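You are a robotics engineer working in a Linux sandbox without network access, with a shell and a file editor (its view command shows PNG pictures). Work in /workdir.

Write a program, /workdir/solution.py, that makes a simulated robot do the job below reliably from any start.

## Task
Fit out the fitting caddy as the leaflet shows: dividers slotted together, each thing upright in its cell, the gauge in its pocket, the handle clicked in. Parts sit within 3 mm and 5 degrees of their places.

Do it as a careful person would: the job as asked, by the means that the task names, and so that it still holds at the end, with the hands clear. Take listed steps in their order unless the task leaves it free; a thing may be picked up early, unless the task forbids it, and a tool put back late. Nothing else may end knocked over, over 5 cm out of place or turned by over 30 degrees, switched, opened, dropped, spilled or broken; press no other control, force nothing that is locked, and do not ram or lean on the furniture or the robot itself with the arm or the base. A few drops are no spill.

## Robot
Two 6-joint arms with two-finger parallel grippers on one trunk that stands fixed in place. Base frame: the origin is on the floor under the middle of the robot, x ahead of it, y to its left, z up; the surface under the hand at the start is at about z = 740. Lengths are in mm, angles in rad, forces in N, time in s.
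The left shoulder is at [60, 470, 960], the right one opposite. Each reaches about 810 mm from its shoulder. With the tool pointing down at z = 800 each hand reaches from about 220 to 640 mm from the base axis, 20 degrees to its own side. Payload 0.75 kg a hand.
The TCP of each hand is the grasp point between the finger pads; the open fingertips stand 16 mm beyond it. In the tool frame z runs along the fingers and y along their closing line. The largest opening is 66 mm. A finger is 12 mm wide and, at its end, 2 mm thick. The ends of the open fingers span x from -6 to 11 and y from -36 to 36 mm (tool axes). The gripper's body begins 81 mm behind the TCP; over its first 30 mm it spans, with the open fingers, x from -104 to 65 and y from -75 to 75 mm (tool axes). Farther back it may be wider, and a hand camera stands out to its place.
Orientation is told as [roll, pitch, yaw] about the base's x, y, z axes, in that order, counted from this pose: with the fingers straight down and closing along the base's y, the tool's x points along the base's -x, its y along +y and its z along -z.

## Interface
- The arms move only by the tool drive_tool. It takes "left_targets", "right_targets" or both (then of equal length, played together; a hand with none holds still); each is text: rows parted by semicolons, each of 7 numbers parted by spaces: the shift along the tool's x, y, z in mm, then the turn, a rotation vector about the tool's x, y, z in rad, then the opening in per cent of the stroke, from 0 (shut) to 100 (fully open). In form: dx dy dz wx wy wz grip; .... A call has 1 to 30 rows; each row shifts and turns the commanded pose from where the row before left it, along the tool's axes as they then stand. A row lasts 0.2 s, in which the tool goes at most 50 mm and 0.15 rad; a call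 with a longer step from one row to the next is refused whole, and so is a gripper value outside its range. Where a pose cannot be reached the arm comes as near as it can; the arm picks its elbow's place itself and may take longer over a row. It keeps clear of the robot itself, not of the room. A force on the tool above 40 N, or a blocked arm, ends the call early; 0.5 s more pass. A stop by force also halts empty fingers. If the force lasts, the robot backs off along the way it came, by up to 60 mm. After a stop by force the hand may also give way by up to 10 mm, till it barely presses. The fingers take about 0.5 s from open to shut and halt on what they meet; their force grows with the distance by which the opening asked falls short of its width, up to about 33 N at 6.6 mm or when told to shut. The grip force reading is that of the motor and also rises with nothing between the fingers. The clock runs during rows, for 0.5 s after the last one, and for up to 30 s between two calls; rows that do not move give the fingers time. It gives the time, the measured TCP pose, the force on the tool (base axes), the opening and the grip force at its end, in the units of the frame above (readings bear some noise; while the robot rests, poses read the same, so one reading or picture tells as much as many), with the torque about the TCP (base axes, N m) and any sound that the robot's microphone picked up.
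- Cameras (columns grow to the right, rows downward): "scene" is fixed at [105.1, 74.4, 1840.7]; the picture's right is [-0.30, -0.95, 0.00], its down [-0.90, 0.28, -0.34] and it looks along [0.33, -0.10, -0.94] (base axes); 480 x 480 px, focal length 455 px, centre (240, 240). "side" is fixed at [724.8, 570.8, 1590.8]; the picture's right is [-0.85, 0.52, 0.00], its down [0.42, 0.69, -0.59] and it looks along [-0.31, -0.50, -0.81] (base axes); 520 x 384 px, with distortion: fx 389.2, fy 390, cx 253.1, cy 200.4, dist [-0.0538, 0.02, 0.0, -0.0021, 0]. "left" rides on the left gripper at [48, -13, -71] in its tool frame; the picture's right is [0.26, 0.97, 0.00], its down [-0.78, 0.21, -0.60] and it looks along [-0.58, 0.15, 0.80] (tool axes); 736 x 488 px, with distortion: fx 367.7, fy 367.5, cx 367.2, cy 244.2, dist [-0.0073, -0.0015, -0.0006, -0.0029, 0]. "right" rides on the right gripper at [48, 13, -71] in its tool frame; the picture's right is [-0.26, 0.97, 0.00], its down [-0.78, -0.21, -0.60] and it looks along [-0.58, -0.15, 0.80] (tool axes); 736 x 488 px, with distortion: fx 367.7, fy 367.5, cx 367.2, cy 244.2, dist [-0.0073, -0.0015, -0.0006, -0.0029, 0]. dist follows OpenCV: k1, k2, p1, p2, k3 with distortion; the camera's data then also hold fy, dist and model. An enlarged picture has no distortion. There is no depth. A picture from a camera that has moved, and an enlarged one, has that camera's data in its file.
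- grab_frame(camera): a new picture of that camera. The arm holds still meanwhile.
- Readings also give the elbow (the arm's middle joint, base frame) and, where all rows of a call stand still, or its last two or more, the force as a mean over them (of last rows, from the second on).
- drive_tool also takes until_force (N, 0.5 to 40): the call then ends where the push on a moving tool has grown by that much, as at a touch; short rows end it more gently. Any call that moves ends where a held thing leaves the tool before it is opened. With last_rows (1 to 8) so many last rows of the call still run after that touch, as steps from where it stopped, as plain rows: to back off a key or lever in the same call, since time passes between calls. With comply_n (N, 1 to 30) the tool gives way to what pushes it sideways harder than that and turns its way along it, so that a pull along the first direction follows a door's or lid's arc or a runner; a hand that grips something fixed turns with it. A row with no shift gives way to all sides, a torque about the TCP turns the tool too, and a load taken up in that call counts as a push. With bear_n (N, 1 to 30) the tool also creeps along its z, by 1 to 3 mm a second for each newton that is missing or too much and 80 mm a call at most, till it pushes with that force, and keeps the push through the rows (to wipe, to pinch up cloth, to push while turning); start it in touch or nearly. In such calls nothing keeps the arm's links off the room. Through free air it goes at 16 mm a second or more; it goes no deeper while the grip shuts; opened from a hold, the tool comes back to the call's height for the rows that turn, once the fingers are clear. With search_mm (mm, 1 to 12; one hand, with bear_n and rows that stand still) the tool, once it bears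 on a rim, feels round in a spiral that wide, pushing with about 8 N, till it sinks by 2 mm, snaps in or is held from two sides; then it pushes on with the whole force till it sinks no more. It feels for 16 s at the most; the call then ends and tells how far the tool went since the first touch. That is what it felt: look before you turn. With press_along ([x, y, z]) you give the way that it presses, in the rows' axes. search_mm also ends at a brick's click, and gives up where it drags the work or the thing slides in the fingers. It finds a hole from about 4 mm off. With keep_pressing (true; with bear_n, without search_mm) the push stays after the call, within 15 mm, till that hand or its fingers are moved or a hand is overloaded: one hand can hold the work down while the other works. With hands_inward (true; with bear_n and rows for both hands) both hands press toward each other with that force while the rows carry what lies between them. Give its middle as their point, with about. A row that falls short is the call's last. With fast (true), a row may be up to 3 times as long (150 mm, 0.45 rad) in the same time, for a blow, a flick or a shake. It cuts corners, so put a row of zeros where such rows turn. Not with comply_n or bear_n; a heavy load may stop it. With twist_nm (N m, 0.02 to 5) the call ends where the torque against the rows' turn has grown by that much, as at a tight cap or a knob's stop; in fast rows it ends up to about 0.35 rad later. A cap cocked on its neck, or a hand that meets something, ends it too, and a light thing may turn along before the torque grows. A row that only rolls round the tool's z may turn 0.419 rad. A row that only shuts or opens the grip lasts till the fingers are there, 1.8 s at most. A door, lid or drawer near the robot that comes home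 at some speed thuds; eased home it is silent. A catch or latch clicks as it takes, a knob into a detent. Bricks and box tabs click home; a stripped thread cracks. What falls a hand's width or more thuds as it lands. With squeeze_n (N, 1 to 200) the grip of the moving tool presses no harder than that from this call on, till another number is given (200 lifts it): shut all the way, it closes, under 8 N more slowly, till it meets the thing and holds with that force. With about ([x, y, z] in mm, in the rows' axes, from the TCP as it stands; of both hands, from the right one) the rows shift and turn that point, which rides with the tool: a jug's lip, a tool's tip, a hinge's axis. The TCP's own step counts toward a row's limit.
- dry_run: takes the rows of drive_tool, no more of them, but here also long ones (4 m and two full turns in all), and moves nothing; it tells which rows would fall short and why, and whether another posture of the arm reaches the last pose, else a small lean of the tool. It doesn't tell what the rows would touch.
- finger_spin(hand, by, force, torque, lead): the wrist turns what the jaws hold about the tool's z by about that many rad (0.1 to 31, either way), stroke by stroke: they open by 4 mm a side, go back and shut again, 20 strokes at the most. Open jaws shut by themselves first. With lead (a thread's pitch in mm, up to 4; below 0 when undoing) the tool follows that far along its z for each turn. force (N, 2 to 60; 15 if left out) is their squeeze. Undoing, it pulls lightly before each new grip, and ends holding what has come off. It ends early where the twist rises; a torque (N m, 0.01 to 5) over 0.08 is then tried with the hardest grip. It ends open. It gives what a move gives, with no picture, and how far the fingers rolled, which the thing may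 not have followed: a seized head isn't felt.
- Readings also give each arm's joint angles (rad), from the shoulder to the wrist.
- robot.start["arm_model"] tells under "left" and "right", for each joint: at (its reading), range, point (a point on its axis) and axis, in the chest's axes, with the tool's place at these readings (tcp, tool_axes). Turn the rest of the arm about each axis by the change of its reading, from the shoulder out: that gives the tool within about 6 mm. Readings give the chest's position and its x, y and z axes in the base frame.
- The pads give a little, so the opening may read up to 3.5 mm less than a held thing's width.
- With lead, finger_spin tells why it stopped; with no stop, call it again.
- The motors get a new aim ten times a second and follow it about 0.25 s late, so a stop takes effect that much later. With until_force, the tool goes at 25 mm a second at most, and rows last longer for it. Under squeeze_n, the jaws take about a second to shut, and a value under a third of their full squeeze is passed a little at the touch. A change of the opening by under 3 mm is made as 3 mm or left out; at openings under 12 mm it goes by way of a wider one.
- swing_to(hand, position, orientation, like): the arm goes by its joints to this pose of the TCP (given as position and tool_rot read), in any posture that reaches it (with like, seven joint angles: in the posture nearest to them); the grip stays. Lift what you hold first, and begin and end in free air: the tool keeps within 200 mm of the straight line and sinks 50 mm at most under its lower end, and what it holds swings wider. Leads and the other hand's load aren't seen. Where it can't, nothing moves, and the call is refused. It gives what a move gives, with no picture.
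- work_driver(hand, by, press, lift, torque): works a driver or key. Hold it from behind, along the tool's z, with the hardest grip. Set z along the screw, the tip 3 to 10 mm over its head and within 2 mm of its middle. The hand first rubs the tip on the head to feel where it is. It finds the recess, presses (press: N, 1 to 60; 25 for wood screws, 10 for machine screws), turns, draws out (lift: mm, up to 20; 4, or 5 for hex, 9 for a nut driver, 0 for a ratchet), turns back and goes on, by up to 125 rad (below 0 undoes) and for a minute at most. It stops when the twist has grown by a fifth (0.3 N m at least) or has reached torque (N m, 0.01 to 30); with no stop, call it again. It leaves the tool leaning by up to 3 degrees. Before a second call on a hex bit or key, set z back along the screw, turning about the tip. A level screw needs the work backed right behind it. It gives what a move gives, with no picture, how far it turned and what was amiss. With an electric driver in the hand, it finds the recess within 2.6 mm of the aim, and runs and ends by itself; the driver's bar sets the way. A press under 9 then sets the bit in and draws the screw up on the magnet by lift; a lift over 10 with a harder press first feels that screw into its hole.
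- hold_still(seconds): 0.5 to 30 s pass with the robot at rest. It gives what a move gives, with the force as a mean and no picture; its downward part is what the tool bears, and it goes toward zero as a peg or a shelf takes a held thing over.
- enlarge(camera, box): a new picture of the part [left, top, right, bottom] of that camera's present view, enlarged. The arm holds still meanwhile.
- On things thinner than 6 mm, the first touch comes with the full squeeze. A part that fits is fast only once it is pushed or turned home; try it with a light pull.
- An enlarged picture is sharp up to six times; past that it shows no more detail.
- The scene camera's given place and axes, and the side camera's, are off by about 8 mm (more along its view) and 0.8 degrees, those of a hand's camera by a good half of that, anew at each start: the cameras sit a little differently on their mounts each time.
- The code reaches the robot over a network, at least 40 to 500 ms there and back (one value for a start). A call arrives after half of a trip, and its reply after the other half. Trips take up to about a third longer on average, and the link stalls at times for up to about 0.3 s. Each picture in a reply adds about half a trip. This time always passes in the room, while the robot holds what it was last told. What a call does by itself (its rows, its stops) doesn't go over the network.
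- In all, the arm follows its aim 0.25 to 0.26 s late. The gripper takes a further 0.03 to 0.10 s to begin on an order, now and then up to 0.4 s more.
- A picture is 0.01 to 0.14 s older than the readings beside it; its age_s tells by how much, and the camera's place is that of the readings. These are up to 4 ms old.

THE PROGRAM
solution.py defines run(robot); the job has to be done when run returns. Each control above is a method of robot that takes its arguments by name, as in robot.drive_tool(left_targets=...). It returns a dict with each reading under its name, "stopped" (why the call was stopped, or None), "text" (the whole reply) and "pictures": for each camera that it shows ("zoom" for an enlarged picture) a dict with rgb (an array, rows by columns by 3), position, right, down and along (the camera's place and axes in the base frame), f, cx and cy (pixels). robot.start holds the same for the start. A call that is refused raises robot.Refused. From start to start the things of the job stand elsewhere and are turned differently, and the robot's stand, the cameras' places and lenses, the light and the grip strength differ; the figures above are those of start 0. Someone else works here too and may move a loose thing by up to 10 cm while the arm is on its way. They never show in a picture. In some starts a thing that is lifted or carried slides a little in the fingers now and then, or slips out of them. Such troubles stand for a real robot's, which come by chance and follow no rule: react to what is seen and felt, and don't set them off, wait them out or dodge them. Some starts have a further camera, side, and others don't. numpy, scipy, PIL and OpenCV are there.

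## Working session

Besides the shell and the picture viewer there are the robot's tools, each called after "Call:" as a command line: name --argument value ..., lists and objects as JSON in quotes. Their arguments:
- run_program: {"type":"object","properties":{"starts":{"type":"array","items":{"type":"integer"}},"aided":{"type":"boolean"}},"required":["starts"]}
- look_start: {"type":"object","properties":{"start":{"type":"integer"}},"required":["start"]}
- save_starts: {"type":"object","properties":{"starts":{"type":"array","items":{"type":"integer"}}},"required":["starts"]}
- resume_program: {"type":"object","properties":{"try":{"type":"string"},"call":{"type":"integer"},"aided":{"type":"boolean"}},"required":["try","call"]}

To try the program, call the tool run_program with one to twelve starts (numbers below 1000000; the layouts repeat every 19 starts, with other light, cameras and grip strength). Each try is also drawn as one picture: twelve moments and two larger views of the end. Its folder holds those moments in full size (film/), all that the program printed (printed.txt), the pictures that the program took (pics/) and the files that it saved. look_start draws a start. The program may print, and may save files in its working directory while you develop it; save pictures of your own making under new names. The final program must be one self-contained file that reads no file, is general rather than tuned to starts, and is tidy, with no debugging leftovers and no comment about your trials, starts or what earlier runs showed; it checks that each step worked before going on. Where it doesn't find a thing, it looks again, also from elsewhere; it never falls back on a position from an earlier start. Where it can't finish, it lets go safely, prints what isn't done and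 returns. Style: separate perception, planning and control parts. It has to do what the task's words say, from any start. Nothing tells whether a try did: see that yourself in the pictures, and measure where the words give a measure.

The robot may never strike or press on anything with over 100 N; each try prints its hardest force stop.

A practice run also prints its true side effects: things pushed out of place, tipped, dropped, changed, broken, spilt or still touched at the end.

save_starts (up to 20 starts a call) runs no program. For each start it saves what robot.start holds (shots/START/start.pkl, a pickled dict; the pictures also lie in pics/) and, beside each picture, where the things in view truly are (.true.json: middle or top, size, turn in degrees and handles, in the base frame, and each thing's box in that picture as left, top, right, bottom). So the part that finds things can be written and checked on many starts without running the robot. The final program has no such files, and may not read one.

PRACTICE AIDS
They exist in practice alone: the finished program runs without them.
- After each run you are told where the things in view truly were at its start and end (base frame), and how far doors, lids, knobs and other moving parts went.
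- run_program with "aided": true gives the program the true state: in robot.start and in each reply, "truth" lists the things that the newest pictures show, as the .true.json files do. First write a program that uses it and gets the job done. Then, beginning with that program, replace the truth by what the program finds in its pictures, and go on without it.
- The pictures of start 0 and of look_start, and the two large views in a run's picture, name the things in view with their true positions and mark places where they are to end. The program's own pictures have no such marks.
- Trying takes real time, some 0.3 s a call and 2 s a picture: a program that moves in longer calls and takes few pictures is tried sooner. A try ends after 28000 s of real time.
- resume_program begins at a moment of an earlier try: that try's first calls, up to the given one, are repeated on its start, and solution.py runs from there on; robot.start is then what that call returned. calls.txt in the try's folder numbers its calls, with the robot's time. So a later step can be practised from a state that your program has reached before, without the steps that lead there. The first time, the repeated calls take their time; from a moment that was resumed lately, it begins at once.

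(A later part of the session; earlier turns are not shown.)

```bash
cd /workdir; cat lib/plan.py
```

```text
from eyes import *

# ======================================================================================
# Planning: room for the hand, grips, routes, and where the other hand watches from.
# ======================================================================================

PADS = np.array([3.5, 0, 9])            # where the fingers bear on a thing, in the tool's frame
LEANS = np.array([0, 12, -12, 21, -21, 28, 35, 41]) * DEG
MEETING_PLACES = [upright(x, y, TABLE + 215, yaw * DEG)         # where one hand may hold a part out to the other
                  for x in (310, 380) for y in (-90, 0, 90) for yaw in range(0, 360, 30)]
LEAFLET = np.array([-np.sin(60 * DEG), 0, np.cos(60 * DEG)])    # the normal of its leaning face
CRUISING_ROOM = 36.0                    # the soft arms stray this far at the most while they travel
HANDING_OVER = 3.0                      # what it costs to pass a thing on by way of the table

# `start` and `goal` are the twins of the part's poses for which the grip holds.
Transfer = collections.namedtuple('Transfer', 'cost arm grip start goal')


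@functools.lru_cache(maxsize=None)
def hand_points(gap, side):
    """Points on the hand, and the room that each should keep for what isn't known of its turn."""
    clouds = [along_edges(solid.points, 4 if solid.material == 'finger' else 16) for solid in hand_solids(gap, side)]
    points = np.vstack(clouds)
    points = points[np.unique((points / 2.5).round(), axis=0, return_index=True)[1]]
    return points, 0.05 * np.maximum(-points[:, 2], 0)


def leaning(yaw, lean, point=(0, 0, 0)):
    """The hand with its pads at the point, turned by the yaw, its fingers leaning toward +x."""
    R = turn(Z * yaw) @ turn(-Y * lean) @ DOWN
    return pose(R, point - R @ PADS)


def twins(part, T):
    """The poses in which the part looks as it does at T."""
    return [T @ upright(0, 0, 0, yaw) for yaw in np.arange(0, 2 * np.pi - 0.01, part.period or 15 * DEG)]


class Planner:
    def __init__(self, kit, eyes):
        self.kit, self.eyes, self.arms = kit, eyes, eyes.arms
        self.table = None                   # an outline within which there surely is table

    def other(self, arm):
        return self.arms[1 - self.arms.index(arm)]

    def obstacles(self, arm, without=None):
        parts = [part for part in self.eyes.known if part is not without and arm.hand not in part.chain()]
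        return parts + [PLATFORM] + [self.other(arm).hand] * (self.other(arm).held is not None)

    def room(self, points, margins, bodies, reach, limit=25.0):
        """The least distance of the points from the bodies, the table and the leaflet, which may
        stand just behind the handle's stand or behind x = reach."""
        foot = np.array([max(reach + 35, self.kit.stand.p[0] + 60), 0, TABLE])
        behind = np.maximum((points - foot) @ LEAFLET, points[:, 2] - 1015)
        least = min(limit, (np.minimum(points[:, 2] - TABLE, behind) - margins).min())
        low, high = points.min(0), points.max(0)
        for body in bodies:
            centre = apply(body.T, body.centre)
            if norm(centre - np.clip(centre, low, high)) > body.radius + least + 8:
                continue
            near = norm(points - centre, axis=1) < body.radius + least + margins
            if isinstance(body, Part):
                near &= points[:, 2] < corners(body)[:, 2].max() + least + margins
            if near.any():
                least = min(least, (body.distance(points[near]) - margins[near]).min())
        return least

    def hand_room(self, arm, T, gap, bodies, reach, limit=25.0):
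        points, margins = hand_points(round(gap), arm.side)
        return self.room(apply(T, points), margins, bodies, reach, limit)

    def pose_cost(self, arm, T, gap, bodies):
        """How awkward it is to have the hand there; infinite where it can't be."""
        if arm.kinematics.ease(arm.kinematics.inverse(T)) < -0.05:
            return np.inf
        q = arm.joints_for(T)
        ease = min(arm.kinematics.ease(q), arm.kinematics.ease(arm.joints_for(shift(0, 0, 50) @ T)) + 0.03)
        room = self.hand_room(arm, T, gap, bodies, T[0, 3], 12.0) if ease > 0.05 else -1
        if room < 0:
            return np.inf
        return (max(0.3 - ease, 0) / 0.12) ** 2 + (4 / (room + 1)) ** 2 + 0.3 * q[FOREARM] ** 2 + 0.12 * q[ROLL] ** 2

    def opening(self, arm, part, T, play):
        """How wide the fingers may stand around the part, with the hand at T."""
        bodies = self.obstacles(arm, part)
        gaps = np.minimum(part.breadth(inv(part.T) @ T) + np.linspace(play, 5, 7), STROKE)
        return next((gap for gap in gaps if self.hand_room(arm, T, gap, bodies, T[0, 3]) > 1.5), gaps[-1])

    def nearest_twin(self, arm, part, goal):
        """The twin of the goal to which the hand brings the held part most easily, if it can."""
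        bodies = self.obstacles(arm)
        cost, _, twin = min(((self.pose_cost(arm, T @ inv(part.local), part.width + part.play[1], bodies),
                              norm(rotvec((inv(part.T) @ T)[:3, :3])), T) for T in twins(part, goal)), key=lambda option: option[:2])
        return twin if np.isfinite(cost) else None

    def astride(self, handle):
        """The arm that best presses on the handle's bar, and its pose just above that in the handle's frame."""
        options = [((lean / (25 * DEG)) ** 2 + (roll / (15 * DEG)) ** 2, arm,
                    twin @ pose(turn(X * roll), BAR * Z) @ leaning(0, lean, 24 * Z))
                   for arm in self.arms for twin in twins(handle, np.eye(4)) for lean in LEANS for roll in (0, 15 * DEG, -15 * DEG)]
        cost, arm, grip = min(((cost + self.pose_cost(arm, handle.T @ grip, STROKE, self.obstacles(arm, handle)), arm, grip)
                               for cost, arm, grip in options), key=lambda option: option[0])
        if np.isinf(cost):
            raise Trouble('the handle is out of reach')
        return arm, grip

    def grips(self, part, places):
        """Poses of the hand in the frame of the upright part, each with its cost."""
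        return [((np.hypot(lean, roll) / (25 * DEG)) ** 2 + abs(x) / 40 + 1.5 * (depth < max(part.grip_depths)),
                 pose(turn(X * roll), (x, 0, part.grip_height)) @ leaning(0, lean) @ shift(0, 0, depth))
                for lean, x, roll, depth in itertools.product(LEANS, places, part.grip_rolls, part.grip_depths)]

    def side_grips(self, part):
        """The same for a part that lies; the fingertips stop just above what it lies on."""
        options = []
        for (x, z, yaw), lean in itertools.product(part.side_grips, LEANS):
            hand = leaning(yaw, lean)
            hand[2, 3] -= apply(hand, hand_points(STROKE, 1)[0])[:, 2].min() + min(part.width / 2 - 2, 12)
            options.append(((lean / (20 * DEG)) ** 2 + abs(x) / 40, pose(turn(X * np.pi / 2), (x, 0, z)) @ hand))
        return options

    def easiest(self, arm, part, T, grip, play, bodies):
        """The twin of the pose T at which the grip is least awkward, with its cost first."""
        return min(((self.pose_cost(arm, twin @ grip, part.breadth(grip) + play, bodies), twin) for twin in twins(part, T)),
                   key=lambda option: option[0])

    def transfer(self, arm, part, start, goal, bound=np.inf):
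        """The best way, if any costs less than the bound, for this arm to bring the part from the
        start to the goal (None: only to take hold of it)."""
        bodies, best = self.obstacles(arm, part), Transfer(bound, None, None, None, None)
        cramped = part.parent is self.kit.caddy or lying(start)
        stops = [(start, part.play[int(cramped)])] + [(goal, part.play[1])] * (goal is not None)
        grips = self.side_grips(part) if lying(start) else self.grips(part, part.grip_places)
        for cost, grip in sorted(grips, key=lambda option: option[0]):
            ends = [None, None]
            for k, (T, play) in reversed(list(enumerate(stops))):
                if cost < best.cost:
                    extra, ends[k] = self.easiest(arm, part, T, grip, play, bodies)
                    cost += extra
            if cost < best.cost:
                best = Transfer(cost, arm, grip, *ends)
        return best

    def cheapest(self, part, start, goal, bound=np.inf):
        best = Transfer(bound, None, None, None, None)
        for arm in sorted(self.arms, key=lambda arm: norm(arm.kinematics.shoulder - start[:3, 3])):
            best = min(best, self.transfer(arm, part, start, goal, best.cost), key=lambda way: way.cost)
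        return best

    def next_transfer(self, part):
        """Straight to the part's place (True); else to a spot on the table where it is taken anew,
        or, for a part that lies, only into the air."""
        if lying(part.T):
            return self.cheapest(part, part.T, None), False
        goal = self.kit.caddy.T @ part.place
        best, direct = self.cheapest(part, part.T, goal), True
        if part in self.kit.things and best.cost > HANDING_OVER + 2:
            for spot in self.free_spots(part)[:3 if np.isfinite(best.cost) else 6]:
                second = self.cheapest(part, spot, goal, best.cost - HANDING_OVER)
                if second.arm:
                    first = self.cheapest(part, part.T, spot, best.cost - HANDING_OVER - second.cost)
                    if first.arm:
                        best, direct = first._replace(cost=first.cost + second.cost + HANDING_OVER), False
        return best, direct

    def onward_grips(self, giver, part):
        """The best grips for the other hand on a part that the giver holds. If that hand can't bring it to
        its place either, it is to keep out at one end, so that the giver can take the part back."""
        taker, options = self.other(giver), []
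        bodies, holder = self.obstacles(giver), Body('hand', giver.hand.solids, inv(part.local))
        points, margins = hand_points(round(min(part.width + part.play[0], STROKE)), taker.side)
        for cost, grip in self.grips(part, {*part.grip_places, *(x for x, _, _ in part.side_grips)}):
            onward = self.easiest(taker, part, self.kit.caddy.T @ part.place, grip, part.play[1], bodies)[0]
            cost += min(onward, 30 - min(abs(apply(grip, -100 * Z)[0]), 110) / 8)
            for twin in twins(part, np.eye(4)):
                room = (holder.distance(apply(twin @ grip, points)) - margins).min()
                if room > 2:
                    options.append((cost + (8 / room) ** 2, twin, grip))
        return sorted(options, key=lambda option: option[0])[:80]

    def meeting(self, giver, part):
        """Where the giver best holds the part out (as `goal`), and how the other hand takes it there
        (`start` is the twin, in the part's frame, for which the grip holds)."""
        taker, bodies, best = self.other(giver), self.obstacles(giver), Transfer(np.inf, None, None, None, None)
        options = self.onward_grips(giver, part)
        for place in MEETING_PLACES:
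            T = place @ shift(0, 0, -part.grip_height)
            hand = T @ inv(part.local)
            holding = self.pose_cost(giver, hand, giver.gap, bodies)
            for cost, twin, grip in options:
                if holding + cost >= best.cost:
                    break
                taking = T @ twin @ grip
                cost += holding + self.pose_cost(taker, taking, STROKE, bodies)
                if cost < best.cost:
                    limbs = Body('arm', giver.limb_solids(giver.joints_for(hand)))
                    if self.apart(taker, taker.joints_for(taking), taking, [limbs]) > 50:
                        best = Transfer(cost, taker, grip, twin, T)
        return best

    def rack_slide(self, plate):
        """How far the rack has to slide along itself, toward the robot, to bring the plate well within reach."""
        rack, best = self.kit.rack, (np.inf, 0)
        home, others = rack.T, [body for body in self.obstacles(self.arms[0]) if rack not in body.chain()]
        for distance in np.array([0, 25, 45, 65, 90]) * -np.sign(home[0, 1]):
            rack.T = home @ shift(0, distance, 0)
            outline = np.vstack([along_edges(corners(part), 15) for part in self.eyes.family(rack)[1:]])
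            if distance and min(body.distance(outline).min() for body in others) < 6:
                break
            cost = self.cheapest(plate, plate.T, self.kit.caddy.T @ plate.place).cost
            best = min(best, (cost + (abs(distance) / 30 + 2) * (distance != 0), distance))
            if best[0] < abs(distance) / 30 + 3:
                break
        rack.T = home
        return best[1]

    def free_spots(self, part):
        """Poses on the table with room around them, first those that both arms reach best."""
        grid = np.array(list(itertools.product(range(240, 560, 15), range(-300, 300, 15), [TABLE + 4])), float)
        room = np.min([body.distance(grid) for body in self.obstacles(self.arms[0], part)], axis=0)
        edges = self.table.equations
        on_table = (grid[:, :2] @ edges[:, :2].T + edges[:, 2]).max(1) < -15
        reach = np.max([norm(grid - arm.kinematics.shoulder, axis=1) for arm in self.arms], axis=0)
        cost, spots = np.where(on_table & (room > part.length / 2 + 17), reach - 1.2 * np.minimum(room, 60), np.inf), []
        while np.isfinite(cost.min()) and len(spots) < 6:
            x, y, _ = point = grid[cost.argmin()]
            spots += [upright(x, y, TABLE, yaw_of(self.kit.caddy.T))]
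            cost[norm(grid - point, axis=1) < 40] = np.inf
        return spots

    def route(self, arm, goal):
        """Legs of joint angles that take the hand, and what it holds, clear of everything to the goal."""
        kinematics, other = arm.kinematics, self.other(arm)
        points, margins = hand_points(round(max(arm.gap, arm.opening)), arm.side)
        if arm.held:
            cloud = apply(inv(arm.hand.T), along_edges(corners(arm.held), 15))
            points, margins = np.vstack([points, cloud]), np.r_[margins, 0.04 * norm(cloud, axis=1)]
        ends = [arm.q, goal]
        errors = [arm.error.predict(q)[0] for q in ends]
        reach = max(kinematics.forward(q)[0, 3] for q in ends)
        bodies, best = self.obstacles(arm), (-np.inf, None)

        def room(q, share):
            T = nudged(kinematics.forward(q), errors[0] + share * (errors[1] - errors[0]))
            return min(self.room(apply(T, points), margins, bodies, reach, CRUISING_ROOM), self.apart(arm, q, T, (other.hand, other.limbs)) - 5)

        low = min(kinematics.forward(q)[2, 3] for q in ends)
        for lift, tuck in itertools.product((0, 25, 50, 80, 120, 170, 240), (0, 120)):
            raised = [[lifted(kinematics, q, z) for z in np.linspace(0, max(low + lift - kinematics.forward(q)[2, 3], 0), 6)]
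                      for q in ends]
            way = blend(kinematics, raised[0][-1], raised[1][-1], tuck)
            if min(kinematics.ease(q) for q in raised[0] + raised[1] + way) < min(0, *map(kinematics.ease, ends)) - 1e-6:
                continue
            least = min(room(q, k / len(way)) for k, q in enumerate(way))
            if least > best[0] + 2:
                best = (least, [leg for leg in (raised[0], way, raised[1][::-1]) if abs(leg[0] - leg[-1]).max() > 1e-3])
            if least > CRUISING_ROOM - 2:
                break
        return best[1] if best[0] > 12 else None

    def apart(self, arm, q, T, bodies):
        """The distance between the arm, at these joints with its hand at T, and the other arm's bodies."""
        elbow, wrist = arm.kinematics.links(q)[1][[ELBOW, WRIST]]
        points = np.vstack([apply(T, hand_points(STROKE, arm.side)[0][::12]), np.linspace(elbow, wrist, 8)])
        margins = np.r_[np.zeros(len(points) - 8), np.full(8, 45)]
        return min((body.distance(points) - margins).min() for body in bodies)

    def aimed(self, arm, target, azimuth, elevation, distance):
        """Joint angles at which the arm's camera sees the target between its open fingers."""
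        mount = arm.camera.local
        ray = turn(Z * azimuth) @ turn(-Y * elevation) @ -X
        R = Rotation.align_vectors([ray, np.cross(Z, ray)], [mount[:3, :3] @ window(arm), Y], [np.inf, 1])[0].as_matrix()
        return arm.joints_for(pose(R, target - distance * ray - R @ mount[:3, 3]))

    def clear(self, arm, q, other_bodies):
        T = arm.hand_at(q)
        return (arm.kinematics.ease(q) > 0.1 and self.hand_room(arm, T, STROKE, self.obstacles(arm), 0) > 20
                and self.apart(arm, q, T, other_bodies) > 70)

    def overview(self, arm, target):
        """Joint angles for a steep look at the target from the arm's own side, if there are any."""
        other, home = self.other(arm), arm.kinematics.shoulder - target
        for elevation, distance, aside in itertools.product((62, 52, 42), (340, 420), (0, -25, 25)):
            q = self.aimed(arm, target, np.arctan2(home[1], home[0]) + aside * DEG * arm.side, elevation * DEG, distance)
            if self.clear(arm, q, (other.hand, other.limbs)):
                return q
        return None

    def viewpoint(self, observer, part, T):
        """Joint angles from which the observer sees the caddy and the held part well, once that is at T."""
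        worker, stages = self.other(observer), []
        for height in (12, 75):
            hand = shift(0, 0, height) @ T @ inv(part.local)
            stages += [Body('hand', worker.hand.solids, hand), Body('arm', worker.limb_solids(worker.joints_for(hand)))]
        marks = [apply(shift(0, 0, 25) @ T @ inv(part.T), along_edges(corners(part, 1), 25)),
                 along_edges(corners(self.kit.caddy)[1::2], 25)]
        target = (2 * marks[0].mean(0) + marks[1].mean(0)) / 3
        options = [observer.q] + [self.aimed(observer, target, azimuth * DEG * observer.side, elevation * DEG, distance)
                                  for azimuth in range(54, 200, 18) for elevation, distance in ((33, 440), (45, 420), (58, 400))]
        best = (-np.inf, None)
        for q in options:
            hand = Body('hand', hand_solids(STROKE, observer.side), observer.hand_at(q))
            camera = hand.T @ observer.camera.local
            eye, ray = camera[:3, 3], unit(target - camera[:3, 3])
            if ray @ camera[:3, :3] @ window(observer) < 0.96 or norm(eye - target) > 520 or not self.clear(observer, q, stages):
                continue
            seen = [np.mean(cast(stages[:2] + [hand] + hiding, eye, unit(points - eye))[0] > norm(points - eye, axis=1))
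                    for points, hiding in zip(marks, (self.obstacles(worker, part), []))]
            across = abs(ray @ T[:3, 1]) if part.radius > 60 else 0.55
            worth = seen[0] + 0.6 * seen[1] - 0.3 * abs(ray[2]) - 0.8 * (across - 0.55) ** 2 + 0.1 * (q is observer.q)
            best = max(best, (worth, q), key=lambda option: option[0])
        return best[1]


def window(arm):
    """The line of sight between the open fingers, in the camera's frame."""
    return unit([-0.09 * arm.side, 0.12, 1])


def lifted(kinematics, q, height):
    """The joints for the same pose higher up, drawn back as far as the arm's length demands."""
    T, wrist = kinematics.forward(q), kinematics.links(q)[1][WRIST] - kinematics.shoulder
    level = np.sqrt(max(max(norm(wrist), 590) ** 2 - (wrist[2] + height) ** 2, 0))
    back = max(norm(wrist[:2]) - level, 0) * unit(wrist[:2])
    return kinematics.inverse(shift(*-back, height) @ T)


def blend(kinematics, a, b, tuck):
    """From joints a to joints b, starting and stopping gently: the wrist goes straight, or bowed
    toward the shoulder by `tuck`, while its own joints turn evenly."""
    start, end = (kinematics.links(q)[1][WRIST] for q in (a, b))
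    inward = unit((kinematics.shoulder - (start + end) / 2) * (X + Y))
    count = int(max(norm(end - start) / 26, abs(b - a).max() / 0.09)) + 2
    way = []
    for share in (1 - np.cos(np.linspace(0, np.pi, count + 1))) / 2:
        wrist = start + share * (end - start) + inward * tuck * 4 * share * (1 - share)
        way.append(np.r_[kinematics.inverse(pose(DOWN, wrist - kinematics.HAND * Z))[:3], (a + share * (b - a))[3:]])
    return way
```

```bash
cd /workdir; cat lib/eyes.py lib/find.py
```

```text
from arm import *

# ======================================================================================
# Perception 3: keeping track of the parts and the hands.
# ======================================================================================

PLATFORM = Body('platform', [box((-300, 180), (-640, 640), (700, 833), 'robot', drawn=False)])
TILES = [(x, y) for x in (370, 640) for y in (-450, -150, 150, 450)]
SURE = 0.3                              # the least credit at which a part counts as seen


class Eyes:
    def __init__(self, link, kit, arms):
        self.link, self.kit, self.arms = link, kit, arms
        pictures = link.reading['pictures']
        self.overhead = Frame(camera_pose(pictures['scene']))
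        cameras = {'scene': self.overhead, **{arm.name: arm.camera for arm in arms}}
        self.lenses = {name: View(pictures[name], frame) for name, frame in cameras.items()}
        self.robot = [PLATFORM] + [body for arm in arms for body in (arm.hand, arm.limbs)]
        self.known = []                             # the parts whose places are known
        self.measured = set()                       # those of them that a hand's camera has seen there
        self.shades = {}                            # the colour that each thing was found to have
        self.refuted = collections.defaultdict(list)    # poses at which a close look missed a part

    def view(self, camera, points=None):
        """A new picture, enlarged on the points if there are any, with the robot masked."""
        lens, box = self.lenses[camera], None
        if points is not None:
            pixels = lens.project(points)
            size = lens.size * np.clip((np.ptp(pixels, axis=0) / lens.size).max(), 1 / 6, 1)
            corner = np.clip((pixels.min(0) + pixels.max(0) - size) / 2, 0, lens.size - size)
            box = [int(value) for value in (*corner, *(corner + size))]
        view = View(self.link.picture(camera, box), lens.parent)
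        if camera == 'scene':
            view.hide(self.robot, 0.012 * view.focal[0])
        else:
            view.hide([lens.parent.parent], 0.015 * view.focal[0])
        return view

    def family(self, root):
        return [root] + [part for part in self.known if part.parent is root]

    def standing(self):
        """The parts that rest on the table."""
        return [part for part in self.known if part.parent is None]

    def forget(self, root):
        self.known = [part for part in self.known if root not in part.chain()]
        self.measured.discard(root)
        root.ride(None)

    def refute(self, part):
        self.refuted[part].append(corners(part))
        self.forget(part)

    def missing(self):
        return [part for part in self.kit.parts if part.parent is None and part not in self.known]

    def overhead_views(self):
        square = np.array(list(itertools.product((-180, 180), (-195, 195), [TABLE + 25])))
        return [self.view('scene')] + [self.view('scene', square + [x, y, 0]) for x, y in TILES]

    def guesses(self, bodies, views, dropped):
        """Put bodies[0] in turn at each place where it may be. One that may have been dropped can
        also lie on its side, rest on other parts, or sit in any free place that is made for it."""
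        root, ground = bodies[0], [part for part in self.known if part.parent or part.place is None]
        loose = [part for part in self.known if part not in ground]
        fallen = dropped and root in self.kit.steps
        for rest, on_top in itertools.product(root.rests if fallen else root.rests[:1], range(1 + fallen)):
            for T in candidates(bodies, views, loose if on_top else self.known, rest):
                root.T = T
                if not fallen or lay(root, ground, views[0].p) > 3 or not on_top:
                    yield
        for support, place in root.homes * fallen:
            taken = [norm((part.local - place)[:3, 3] * [1, 1, 3]) < 10 for part in self.family(support)[1:]]
            if support in self.known and not any(taken):
                root.parent, root.local = support, place
                yield

    def find(self, roots, views, dropped=False):
        """Search the views for parts that are missing."""
        for root in roots:
            bodies, trials = [root] + [part for part in self.kit.steps if part.parent is root], [(0.0, None, root.T)]
            for _ in self.guesses(bodies, views, dropped):
                sure = try_out(bodies, views, self.known)
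                doubts = sum(norm(corners(root)[:, None] - old, axis=2).min(1).max() < 14 for old in self.refuted[root])
                trials.append((sure * 0.7 ** doubts, root.parent, root.local))
            sure, root.parent, root.local = max(trials, key=lambda trial: trial[0])
            if sure < SURE:
                root.ride(None)
                continue
            self.known += bodies
            if root in self.kit.things:
                self.shades[root] = shade_of(root, sharpest(views, root.p)[0], self.known)
        self.tell_apart()

    def tell_apart(self):
        """Reels differ by their colours alone: share out those on the table among the names, all at once."""
        reels = [thing for thing in self.kit.things if 'reel' in thing.name and thing.parent is None]
        found = [(reel.T, self.shades[reel]) for reel in reels if reel in self.known]
        misfits = [[norm(shade - features(COLOURS[reel.colour])) ** 2 for reel in reels] for _, shade in found]
        self.known = [part for part in self.known if part not in reels]
        for i, j in zip(*linear_sum_assignment(np.reshape(misfits, (len(found), len(reels))))):
            reels[j].T, self.shades[reels[j]] = found[i]
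            self.known.append(reels[j])

    def confirm(self, views, least_sight=0.2):
        """Follow small shifts of what stands on the table, and forget what has visibly gone."""
        for root in self.standing():
            chosen, bodies = sharpest(views, apply(root.T, root.centre), 1 + (root.radius > 60)), self.family(root)
            fit = Fit(chosen, bodies, self.known, {root: spread(3, 8 if root.radius < 60 else 1.5)[:, FLAT]})
            sure = credit(fit.explore().refine(), bodies, np.nan, least_sight)
            if not sure > SURE:
                fit.undo()
            if sure < 0.75 * SURE:
                self.forget(root)

    def glance(self):
        """Whether the loose things, as far as they are in sight from above, are still where they were."""
        things = [part for part in self.standing() if part in self.kit.things]
        if things:
            view = self.view('scene', np.vstack([corners(part, 15) for part in things]))
            for thing in things:
                fit = Fit([view], [thing], self.known, {thing: spread(2.5, 3)[:, FLAT]}).refine((3.0, 1.5))
                sure = credit(fit, [thing], 1.0, 0.7)
                fit.undo()
                if sure < 0.6 * SURE:
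                    return False
        return True

    def level_overhead(self, views):
        """Correct the overhead camera's height and tilt by the sizes and heights of the parts."""
        free = {part: spread(30, 5)[:, FLAT] for part in self.standing()}
        free[self.overhead] = spread(15, 0.8)[:, 2:5]
        return Fit(views[1:], self.known, self.known, free).refine((2.5, 2.0, 1.1))

    def calibrate(self, arm):
        """Find how the camera sits on the hand, by the edges of the open fingers against two backgrounds."""
        views = [self.lenses[arm.name], View(self.link.picture(arm.name), arm.camera)]
        fit = Fit(views, [arm.hand], [arm.hand], {arm.camera: spread([4, 4, 8], 0.3, arm.camera.T[:3, :3])})
        trials = []
        for depth in (0, -1, 1, -2, 2):
            fit.adopt(depth * np.eye(6)[2])
            trials.append((fit.explore().explore().refine().support()[0], fit.state))
        fit.adopt(max(trials, key=lambda trial: trial[0])[1])
        return fit.refine()

    def locate(self, arm, view, freedom):
        return Fit([view], self.known, self.known + self.robot, {arm.hand: freedom}).explore().refine()

    def register(self):
        """Find both hands in the overhead camera's map, and shift the map into the robot's frame."""
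        fits = [self.locate(arm, self.view(arm.name), spread(14, 2.5)) for arm in self.arms]
        offset = np.mean([arm.read[:3, 3] - arm.hand.p for arm in self.arms], axis=0) * (X + Y)
        for frame in self.standing() + [self.overhead] + [arm.hand for arm in self.arms]:
            frame.T = shift(*offset) @ frame.T
        for arm, fit in zip(self.arms, fits):
            arm.sighted(fit.doubt(arm.hand))

    def look(self, arm, part, observer, freedom):
        """See where the arm's hand and the part truly are, through its own camera and that of
        an observer. `freedom` is how far the part may be from where it is believed to be.
        Tell whether it was seen; if not, nothing is learnt."""
        watchers = [arm] + [observer] * (observer is not None)
        views = [self.view(arm.name)]
        handed = observer is not None and observer.held is part
        if handed:
            views.append(self.view(observer.name))
        elif observer:
            rim = along_edges(corners(self.kit.caddy, 8)[1::2], 30)
            rim = rim[np.argsort(norm(rim - part.p, axis=1))[:len(rim) // 2]]
            views.append(self.view(observer.name, np.vstack([corners(part, 28), rim])))
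        others = [body for body in self.known if part not in body.chain()]
        free = {body: spread(1.5, 0.4 if body.radius > 60 else 3)[:, FLAT] for body in others
                if body.parent is None and any(view.faces(body) for view in views)}
        free.update({watcher.hand: np.linalg.cholesky(watcher.doubt) for watcher in watchers})
        free[part] = freedom
        trials = []
        for width in (1.0, 2.5):
            fit = Fit(views, self.known, self.known + self.robot, {frame: width * S for frame, S in free.items()})
            if handed:
                fit.explore([arm.hand], others).explore([observer.hand], [part])
            elif observer:
                fit.explore([observer.hand], others)
            fit.explore([arm.hand]).explore([part]).refine()
            shares = [share for share, weight in (fit.support(part, view) for view in views) if weight > 8]
            clarity = min(shares + [fit.support()[0]])
            trials.append((clarity + fit.support()[0] - 0.01 * width, fit, fit.state, fit.support()[0], presence(fit, part)))
            fit.undo()
            if clarity > SURE + 0.07:
                break
        _, fit, state, overall, own = max(trials, key=lambda trial: trial[0])
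        self.fit = fit
        if overall < SURE or own < SURE * (0.6 if handed or part.parent in (arm.hand, self.kit.caddy) else 1):
            return False
        fit.adopt(state)
        self.measured.add(part)
        for watcher in watchers:
            watcher.sighted(fit.doubt(watcher.hand))
        return True

    def inspect(self, watchers):
        """Measure all that is in the caddy through these hands' cameras; tell which things are gone."""
        caddy, inside = self.kit.caddy, self.family(self.kit.caddy)[1:]
        views = [self.view(arm.name, np.vstack([corners(part, 20) for part in [caddy] + inside])) for arm in watchers]
        free = {arm.hand: 1.5 * np.linalg.cholesky(arm.doubt) for arm in watchers}
        free.update({part: 1.5 * freedom_at_rest(part) for part in [caddy] + inside})
        fit = Fit(views, [caddy] + inside, self.known + self.robot, free)
        for frame in [arm.hand for arm in watchers] + inside:
            fit.explore([frame])
        self.fit = fit.refine()
        return [part for part in inside if part in self.kit.things and presence(fit, part) < 0.6 * SURE]


def presence(fit, part):
    """How sure it is that the part is there: by its edges, or where those are faint, by its colours too."""
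    return max(fit.support(part)[0], credit(fit, [part]))


from fit import *

# ======================================================================================
# Perception 2: finding a part anywhere on the table.
# ======================================================================================

AREA = np.array([[190.0, -680.0], [900.0, 660.0]])      # where the table may be
FLAT = [0, 1, 5]                                        # the twists of a thing that stays on it


def faces_seen(view, bodies, scene):
    """Samples of the bodies' faces that are in sight: the features found on them, their materials
    and normals, and the share of all samples that they make up."""
    centres = np.concatenate([apply(b.T, b.centres) for b in bodies])
    reach = np.concatenate([b.radii for b in bodies]) * view.focal[0] / norm(centres - view.p, axis=1)
    pixels = view.project(centres)
    low, high = (pixels - reach[:, None]).min(0), (pixels + reach[:, None]).max(0)
    grid = low + np.random.default_rng(0).random((900 if bodies[0].radius < 60 else 4000, 2)) * (high - low)
    rays = view.rays(grid)
    depth, normal, material, _ = cast(bodies, view.p, rays)
    on = np.flatnonzero(np.isfinite(depth) & (material != 'print'))
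    seen = on[view.shows(grid[on], 0) & (cast(scene, view.p, rays[on])[0] > depth[on] - 0.5)]
    found = view.image[grid[seen, 1].astype(int), grid[seen, 0].astype(int)] - view.tint()
    return found, material[seen], normal[seen], len(seen) / max(len(on), 1)


def colour_match(view, bodies, scene):
    """How well the colours on the bodies' visible faces agree with the picture (0 to 1), and
    the share of their faces that is in sight."""
    found, material, normal, sight = faces_seen(view, bodies, scene)
    if len(found) < 12:
        return 0.0, 0.0
    matches = []
    for glare in (0, 0.15, 0.35):
        expected = looks(material, normal, glare)
        error, vivid = found - expected, norm(expected[:, 1:] - TABLE_LOOK[1:], axis=1)
        misfit = (error[:, 0] / (0.55 - 0.3 * normal[:, 2].clip(0))) ** 2 + (norm(error[:, 1:], axis=1) / (0.09 + 0.25 * vivid)) ** 2
        matches.append(np.exp(-0.5 * misfit).mean() * (1 - glare / 2))
    return max(matches), sight


def shade_of(thing, view, scene):
    """The features found on the faces that should have the thing's own colour and look upward."""
    found, material, normal, _ = faces_seen(view, [thing], scene)
    chosen = (material == thing.colour) & (normal[:, 2] > 0.8)
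    return np.median(found[chosen], axis=0) if chosen.sum() > 8 else features(COLOURS[thing.colour])


def top_view(views, height, cell, known=()):
    """The views' features on a level grid (rows along x, columns along y); later views win."""
    coarse = (np.arange(a + 3.5 * cell, b, 8 * cell) for a, b in AREA.T)
    grid = np.stack(np.meshgrid(*coarse, [height], indexing='ij'), -1)[:, :, 0]
    plan = np.zeros((8 * grid.shape[0], 8 * grid.shape[1], 3), np.float32) + TABLE_LOOK
    for view in views:
        pixels = np.where((grid - view.p) @ view.T[:3, 2:3] > 20, view.project(grid), -1e5)
        pixels = cv2.resize(pixels.astype(np.float32), None, fx=8, fy=8)
        seen = cv2.remap(1 - view.hidden, pixels, None, cv2.INTER_NEAREST)[..., None] > 0
        np.copyto(plan, cv2.remap(view.image - view.tint(), pixels, None, cv2.INTER_LINEAR, borderMode=cv2.BORDER_REPLICATE), where=seen)
    for body in known:
        corners = apply(body.T, np.concatenate([s.segments(1e4 * X)[:, 0] for s in body.solids]))
        outline = views[0].at_height(views[0].project(corners), height)[:, :2]
        hull = cv2.convexHull(((outline - AREA[0]) / cell)[:, ::-1].round().astype(np.int32))
        cv2.fillConvexPoly(plan, hull, TABLE_LOOK.tolist())
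    return plan


def candidates(bodies, views, known, rest, count=5):
    """Poses for bodies[0] (the others ride on it) where the table looks most like it from above.
    `rest` is its pose when it rests at the origin; what is `known` is left out of the views."""
    root, kept = bodies[0], bodies[0].local
    root.T = rest
    half = max(norm(apply(b.T, b.centre)[:2]) + b.radius for b in bodies) + 8
    cell = 1.3 if half < 70 else 4.0
    span = cell * np.arange(-int(half / cell), int(half / cell) + 1)
    eye = 1e5 * Z
    rays = unit(np.stack(np.meshgrid(span, span, [0], indexing='ij'), -1).reshape(-1, 3) - eye)
    depth, normal, material, _ = cast(bodies, eye, rays)
    root.local = kept
    solid = np.isfinite(depth)
    height = np.median(eye[2] + (depth * rays[:, 2])[solid])
    pattern = looks(material, normal).astype(np.float32).reshape(len(span), -1, 3)
    pattern = np.log(cv2.GaussianBlur(np.exp(2 * pattern), (0, 0), 0.8)) / 2
    plan = top_view(views, TABLE + height, cell, known)
    mask = cv2.dilate(solid.reshape(len(span), -1).astype(np.float32), cv2.getStructuringElement(cv2.MORPH_ELLIPSE, (7, 7)))
    period = 2 * np.pi if lying(rest) else root.period
    yaws = np.arange(0, max(period, 0.01), min(4.5 * cell / half, 0.3))
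    scores = 0
    for share, detail in ((0.4, False), (0.6, True)) if half < 70 else ((1.0, False),):
        a, b = ((layer - (cv2.GaussianBlur(layer, (0, 0), 2.2) if detail else TABLE_LOOK)) * np.float32([1, 2, 2])
                for layer in (plan, pattern))
        a = np.pad(a, [[len(span) // 2] * 2] * 2 + [[0, 0]])
        energy, layers = (a * a).sum(2), []
        for yaw in yaws:
            spin = cv2.getRotationMatrix2D((len(span) // 2,) * 2, yaw / DEG, 1)
            turned, within = (cv2.warpAffine(c, spin, mask.shape) for c in (b * mask[..., None], mask))
            layers.append(2 * cv2.matchTemplate(a, turned, cv2.TM_CCORR)
                          / (cv2.matchTemplate(energy, within, cv2.TM_CCORR) + (turned ** 2).sum()))
        scores += share * np.array(layers)
    best, which = np.max(scores, 0), np.argmax(scores, 0)
    half_turns, found = (0, np.pi) if period > np.pi else (0,), []
    while len(found) < count and best.max() > 0.3:
        i, j = np.unravel_index(best.argmax(), best.shape)
        found += [upright(*(AREA[0] + cell * np.array([i, j])), TABLE, yaws[which[i, j]] + yaw) @ rest for yaw in half_turns]
        cv2.circle(best, (int(j), int(i)), int((0.3 if lying(rest) else 0.6) * half / cell), -1, -1)
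    return found


def lay(part, supports, eye):
    """Raise and tilt the part until it rests on the table and the supports, staying on the line
    of sight from the eye; tell by how much it rose."""
    def surface(bodies, side):
        far = centre + side * 1e5 * Z
        rays = unit(centre + grid - far)
        return far[2] + cast(bodies, far, rays)[0] * rays[:, 2]

    centre, span = apply(part.T, part.centre), np.arange(-part.radius, part.radius, 3.0)
    grid = np.array(list(itertools.product(span, span, [0])))
    sunk = np.maximum(surface(supports, 1), TABLE) - surface([part], -1)
    under = np.isfinite(sunk)
    middle = grid[under].mean(0)
    # Its weight is shared out over the highest ground; the prices of that balance are its slopes and its rise.
    balance = linprog(-sunk[under], A_eq=(grid[under] - middle + Z).T, b_eq=Z, bounds=(0, 20 / under.sum()))
    slope_x, slope_y, rise = np.clip(-balance.eqlin.marginals, -0.5, [0.5, 0.5, 60])
    pivot, sight = centre + middle, eye - centre
    part.T = pose(turn([slope_y, -slope_x, 0]), pivot + rise * sight / sight[2]) @ shift(*-pivot) @ part.T
    return rise


def sharpest(views, point, count=1):
    """The views that show the point largest and well inside their frames."""
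    def worth(view):
        pixel, scale = view.project(point), view.focal[0] / norm(point - view.p)
        return scale * view.shows(pixel) * np.clip(np.minimum(pixel, view.size - pixel).min() / (40 * scale), 0, 1) ** 2
    return sorted(views, key=worth, reverse=True)[:count]


def credit(fit, bodies, unseen=0.0, least_sight=0.2):
    """How sure it is (0 to 1) that the fitted bodies are where they now stand; `unseen` if
    too little of them is in sight."""
    support = np.array([fit.support(body) for body in bodies])
    colour, sight = np.array([colour_match(view, bodies, fit.bodies) for view in fit.views]).T
    if support[:, 1].sum() < 8 or sight.max() < least_sight:
        return unseen
    return np.sqrt(np.average(support[:, 0], weights=support[:, 1]) * np.average(colour, weights=sight))


def freedom_at_rest(part):
    """How far a part may have shifted while it stood on the table, in a cell or in a slot."""
    lever = part.T[:3, :3] @ part.centre
    if lying(part.T):
        return spread([2, 2, 1], np.array([60, 60, 100]) / part.radius, lever=lever)
    if part.radius < 60 or part.parent is None:
        return spread(2, 2 if part.radius < 60 else 0.5)[:, FLAT]
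    if part.parent.name == 'caddy':
        return spread([0.6, 0.5, 1], [1, 0.5, 0.3], part.T[:3, :3])
    return spread([1.5, 0.6, 0.3], [6 if part.parent.name == 'rack' else 1.5, 0.2, 0.3], part.T[:3, :3])


def try_out(bodies, views, known):
    """Fit bodies[0] to the views from where it roughly is, and tell the credit of that."""
    root = bodies[0]
    chosen = sharpest(views, apply(root.T, root.centre), 1 + (root.radius > 60))
    loose = spread(4 + root.radius / 30, 8 if root.radius < 60 else 2.5, lever=root.T[:3, :3] @ root.centre)[:, FLAT]
    freedom = 1.5 * freedom_at_rest(root) if root.parent else loose
    return credit(Fit(chosen, bodies, bodies + known, {root: freedom}).explore().refine(), bodies)
```

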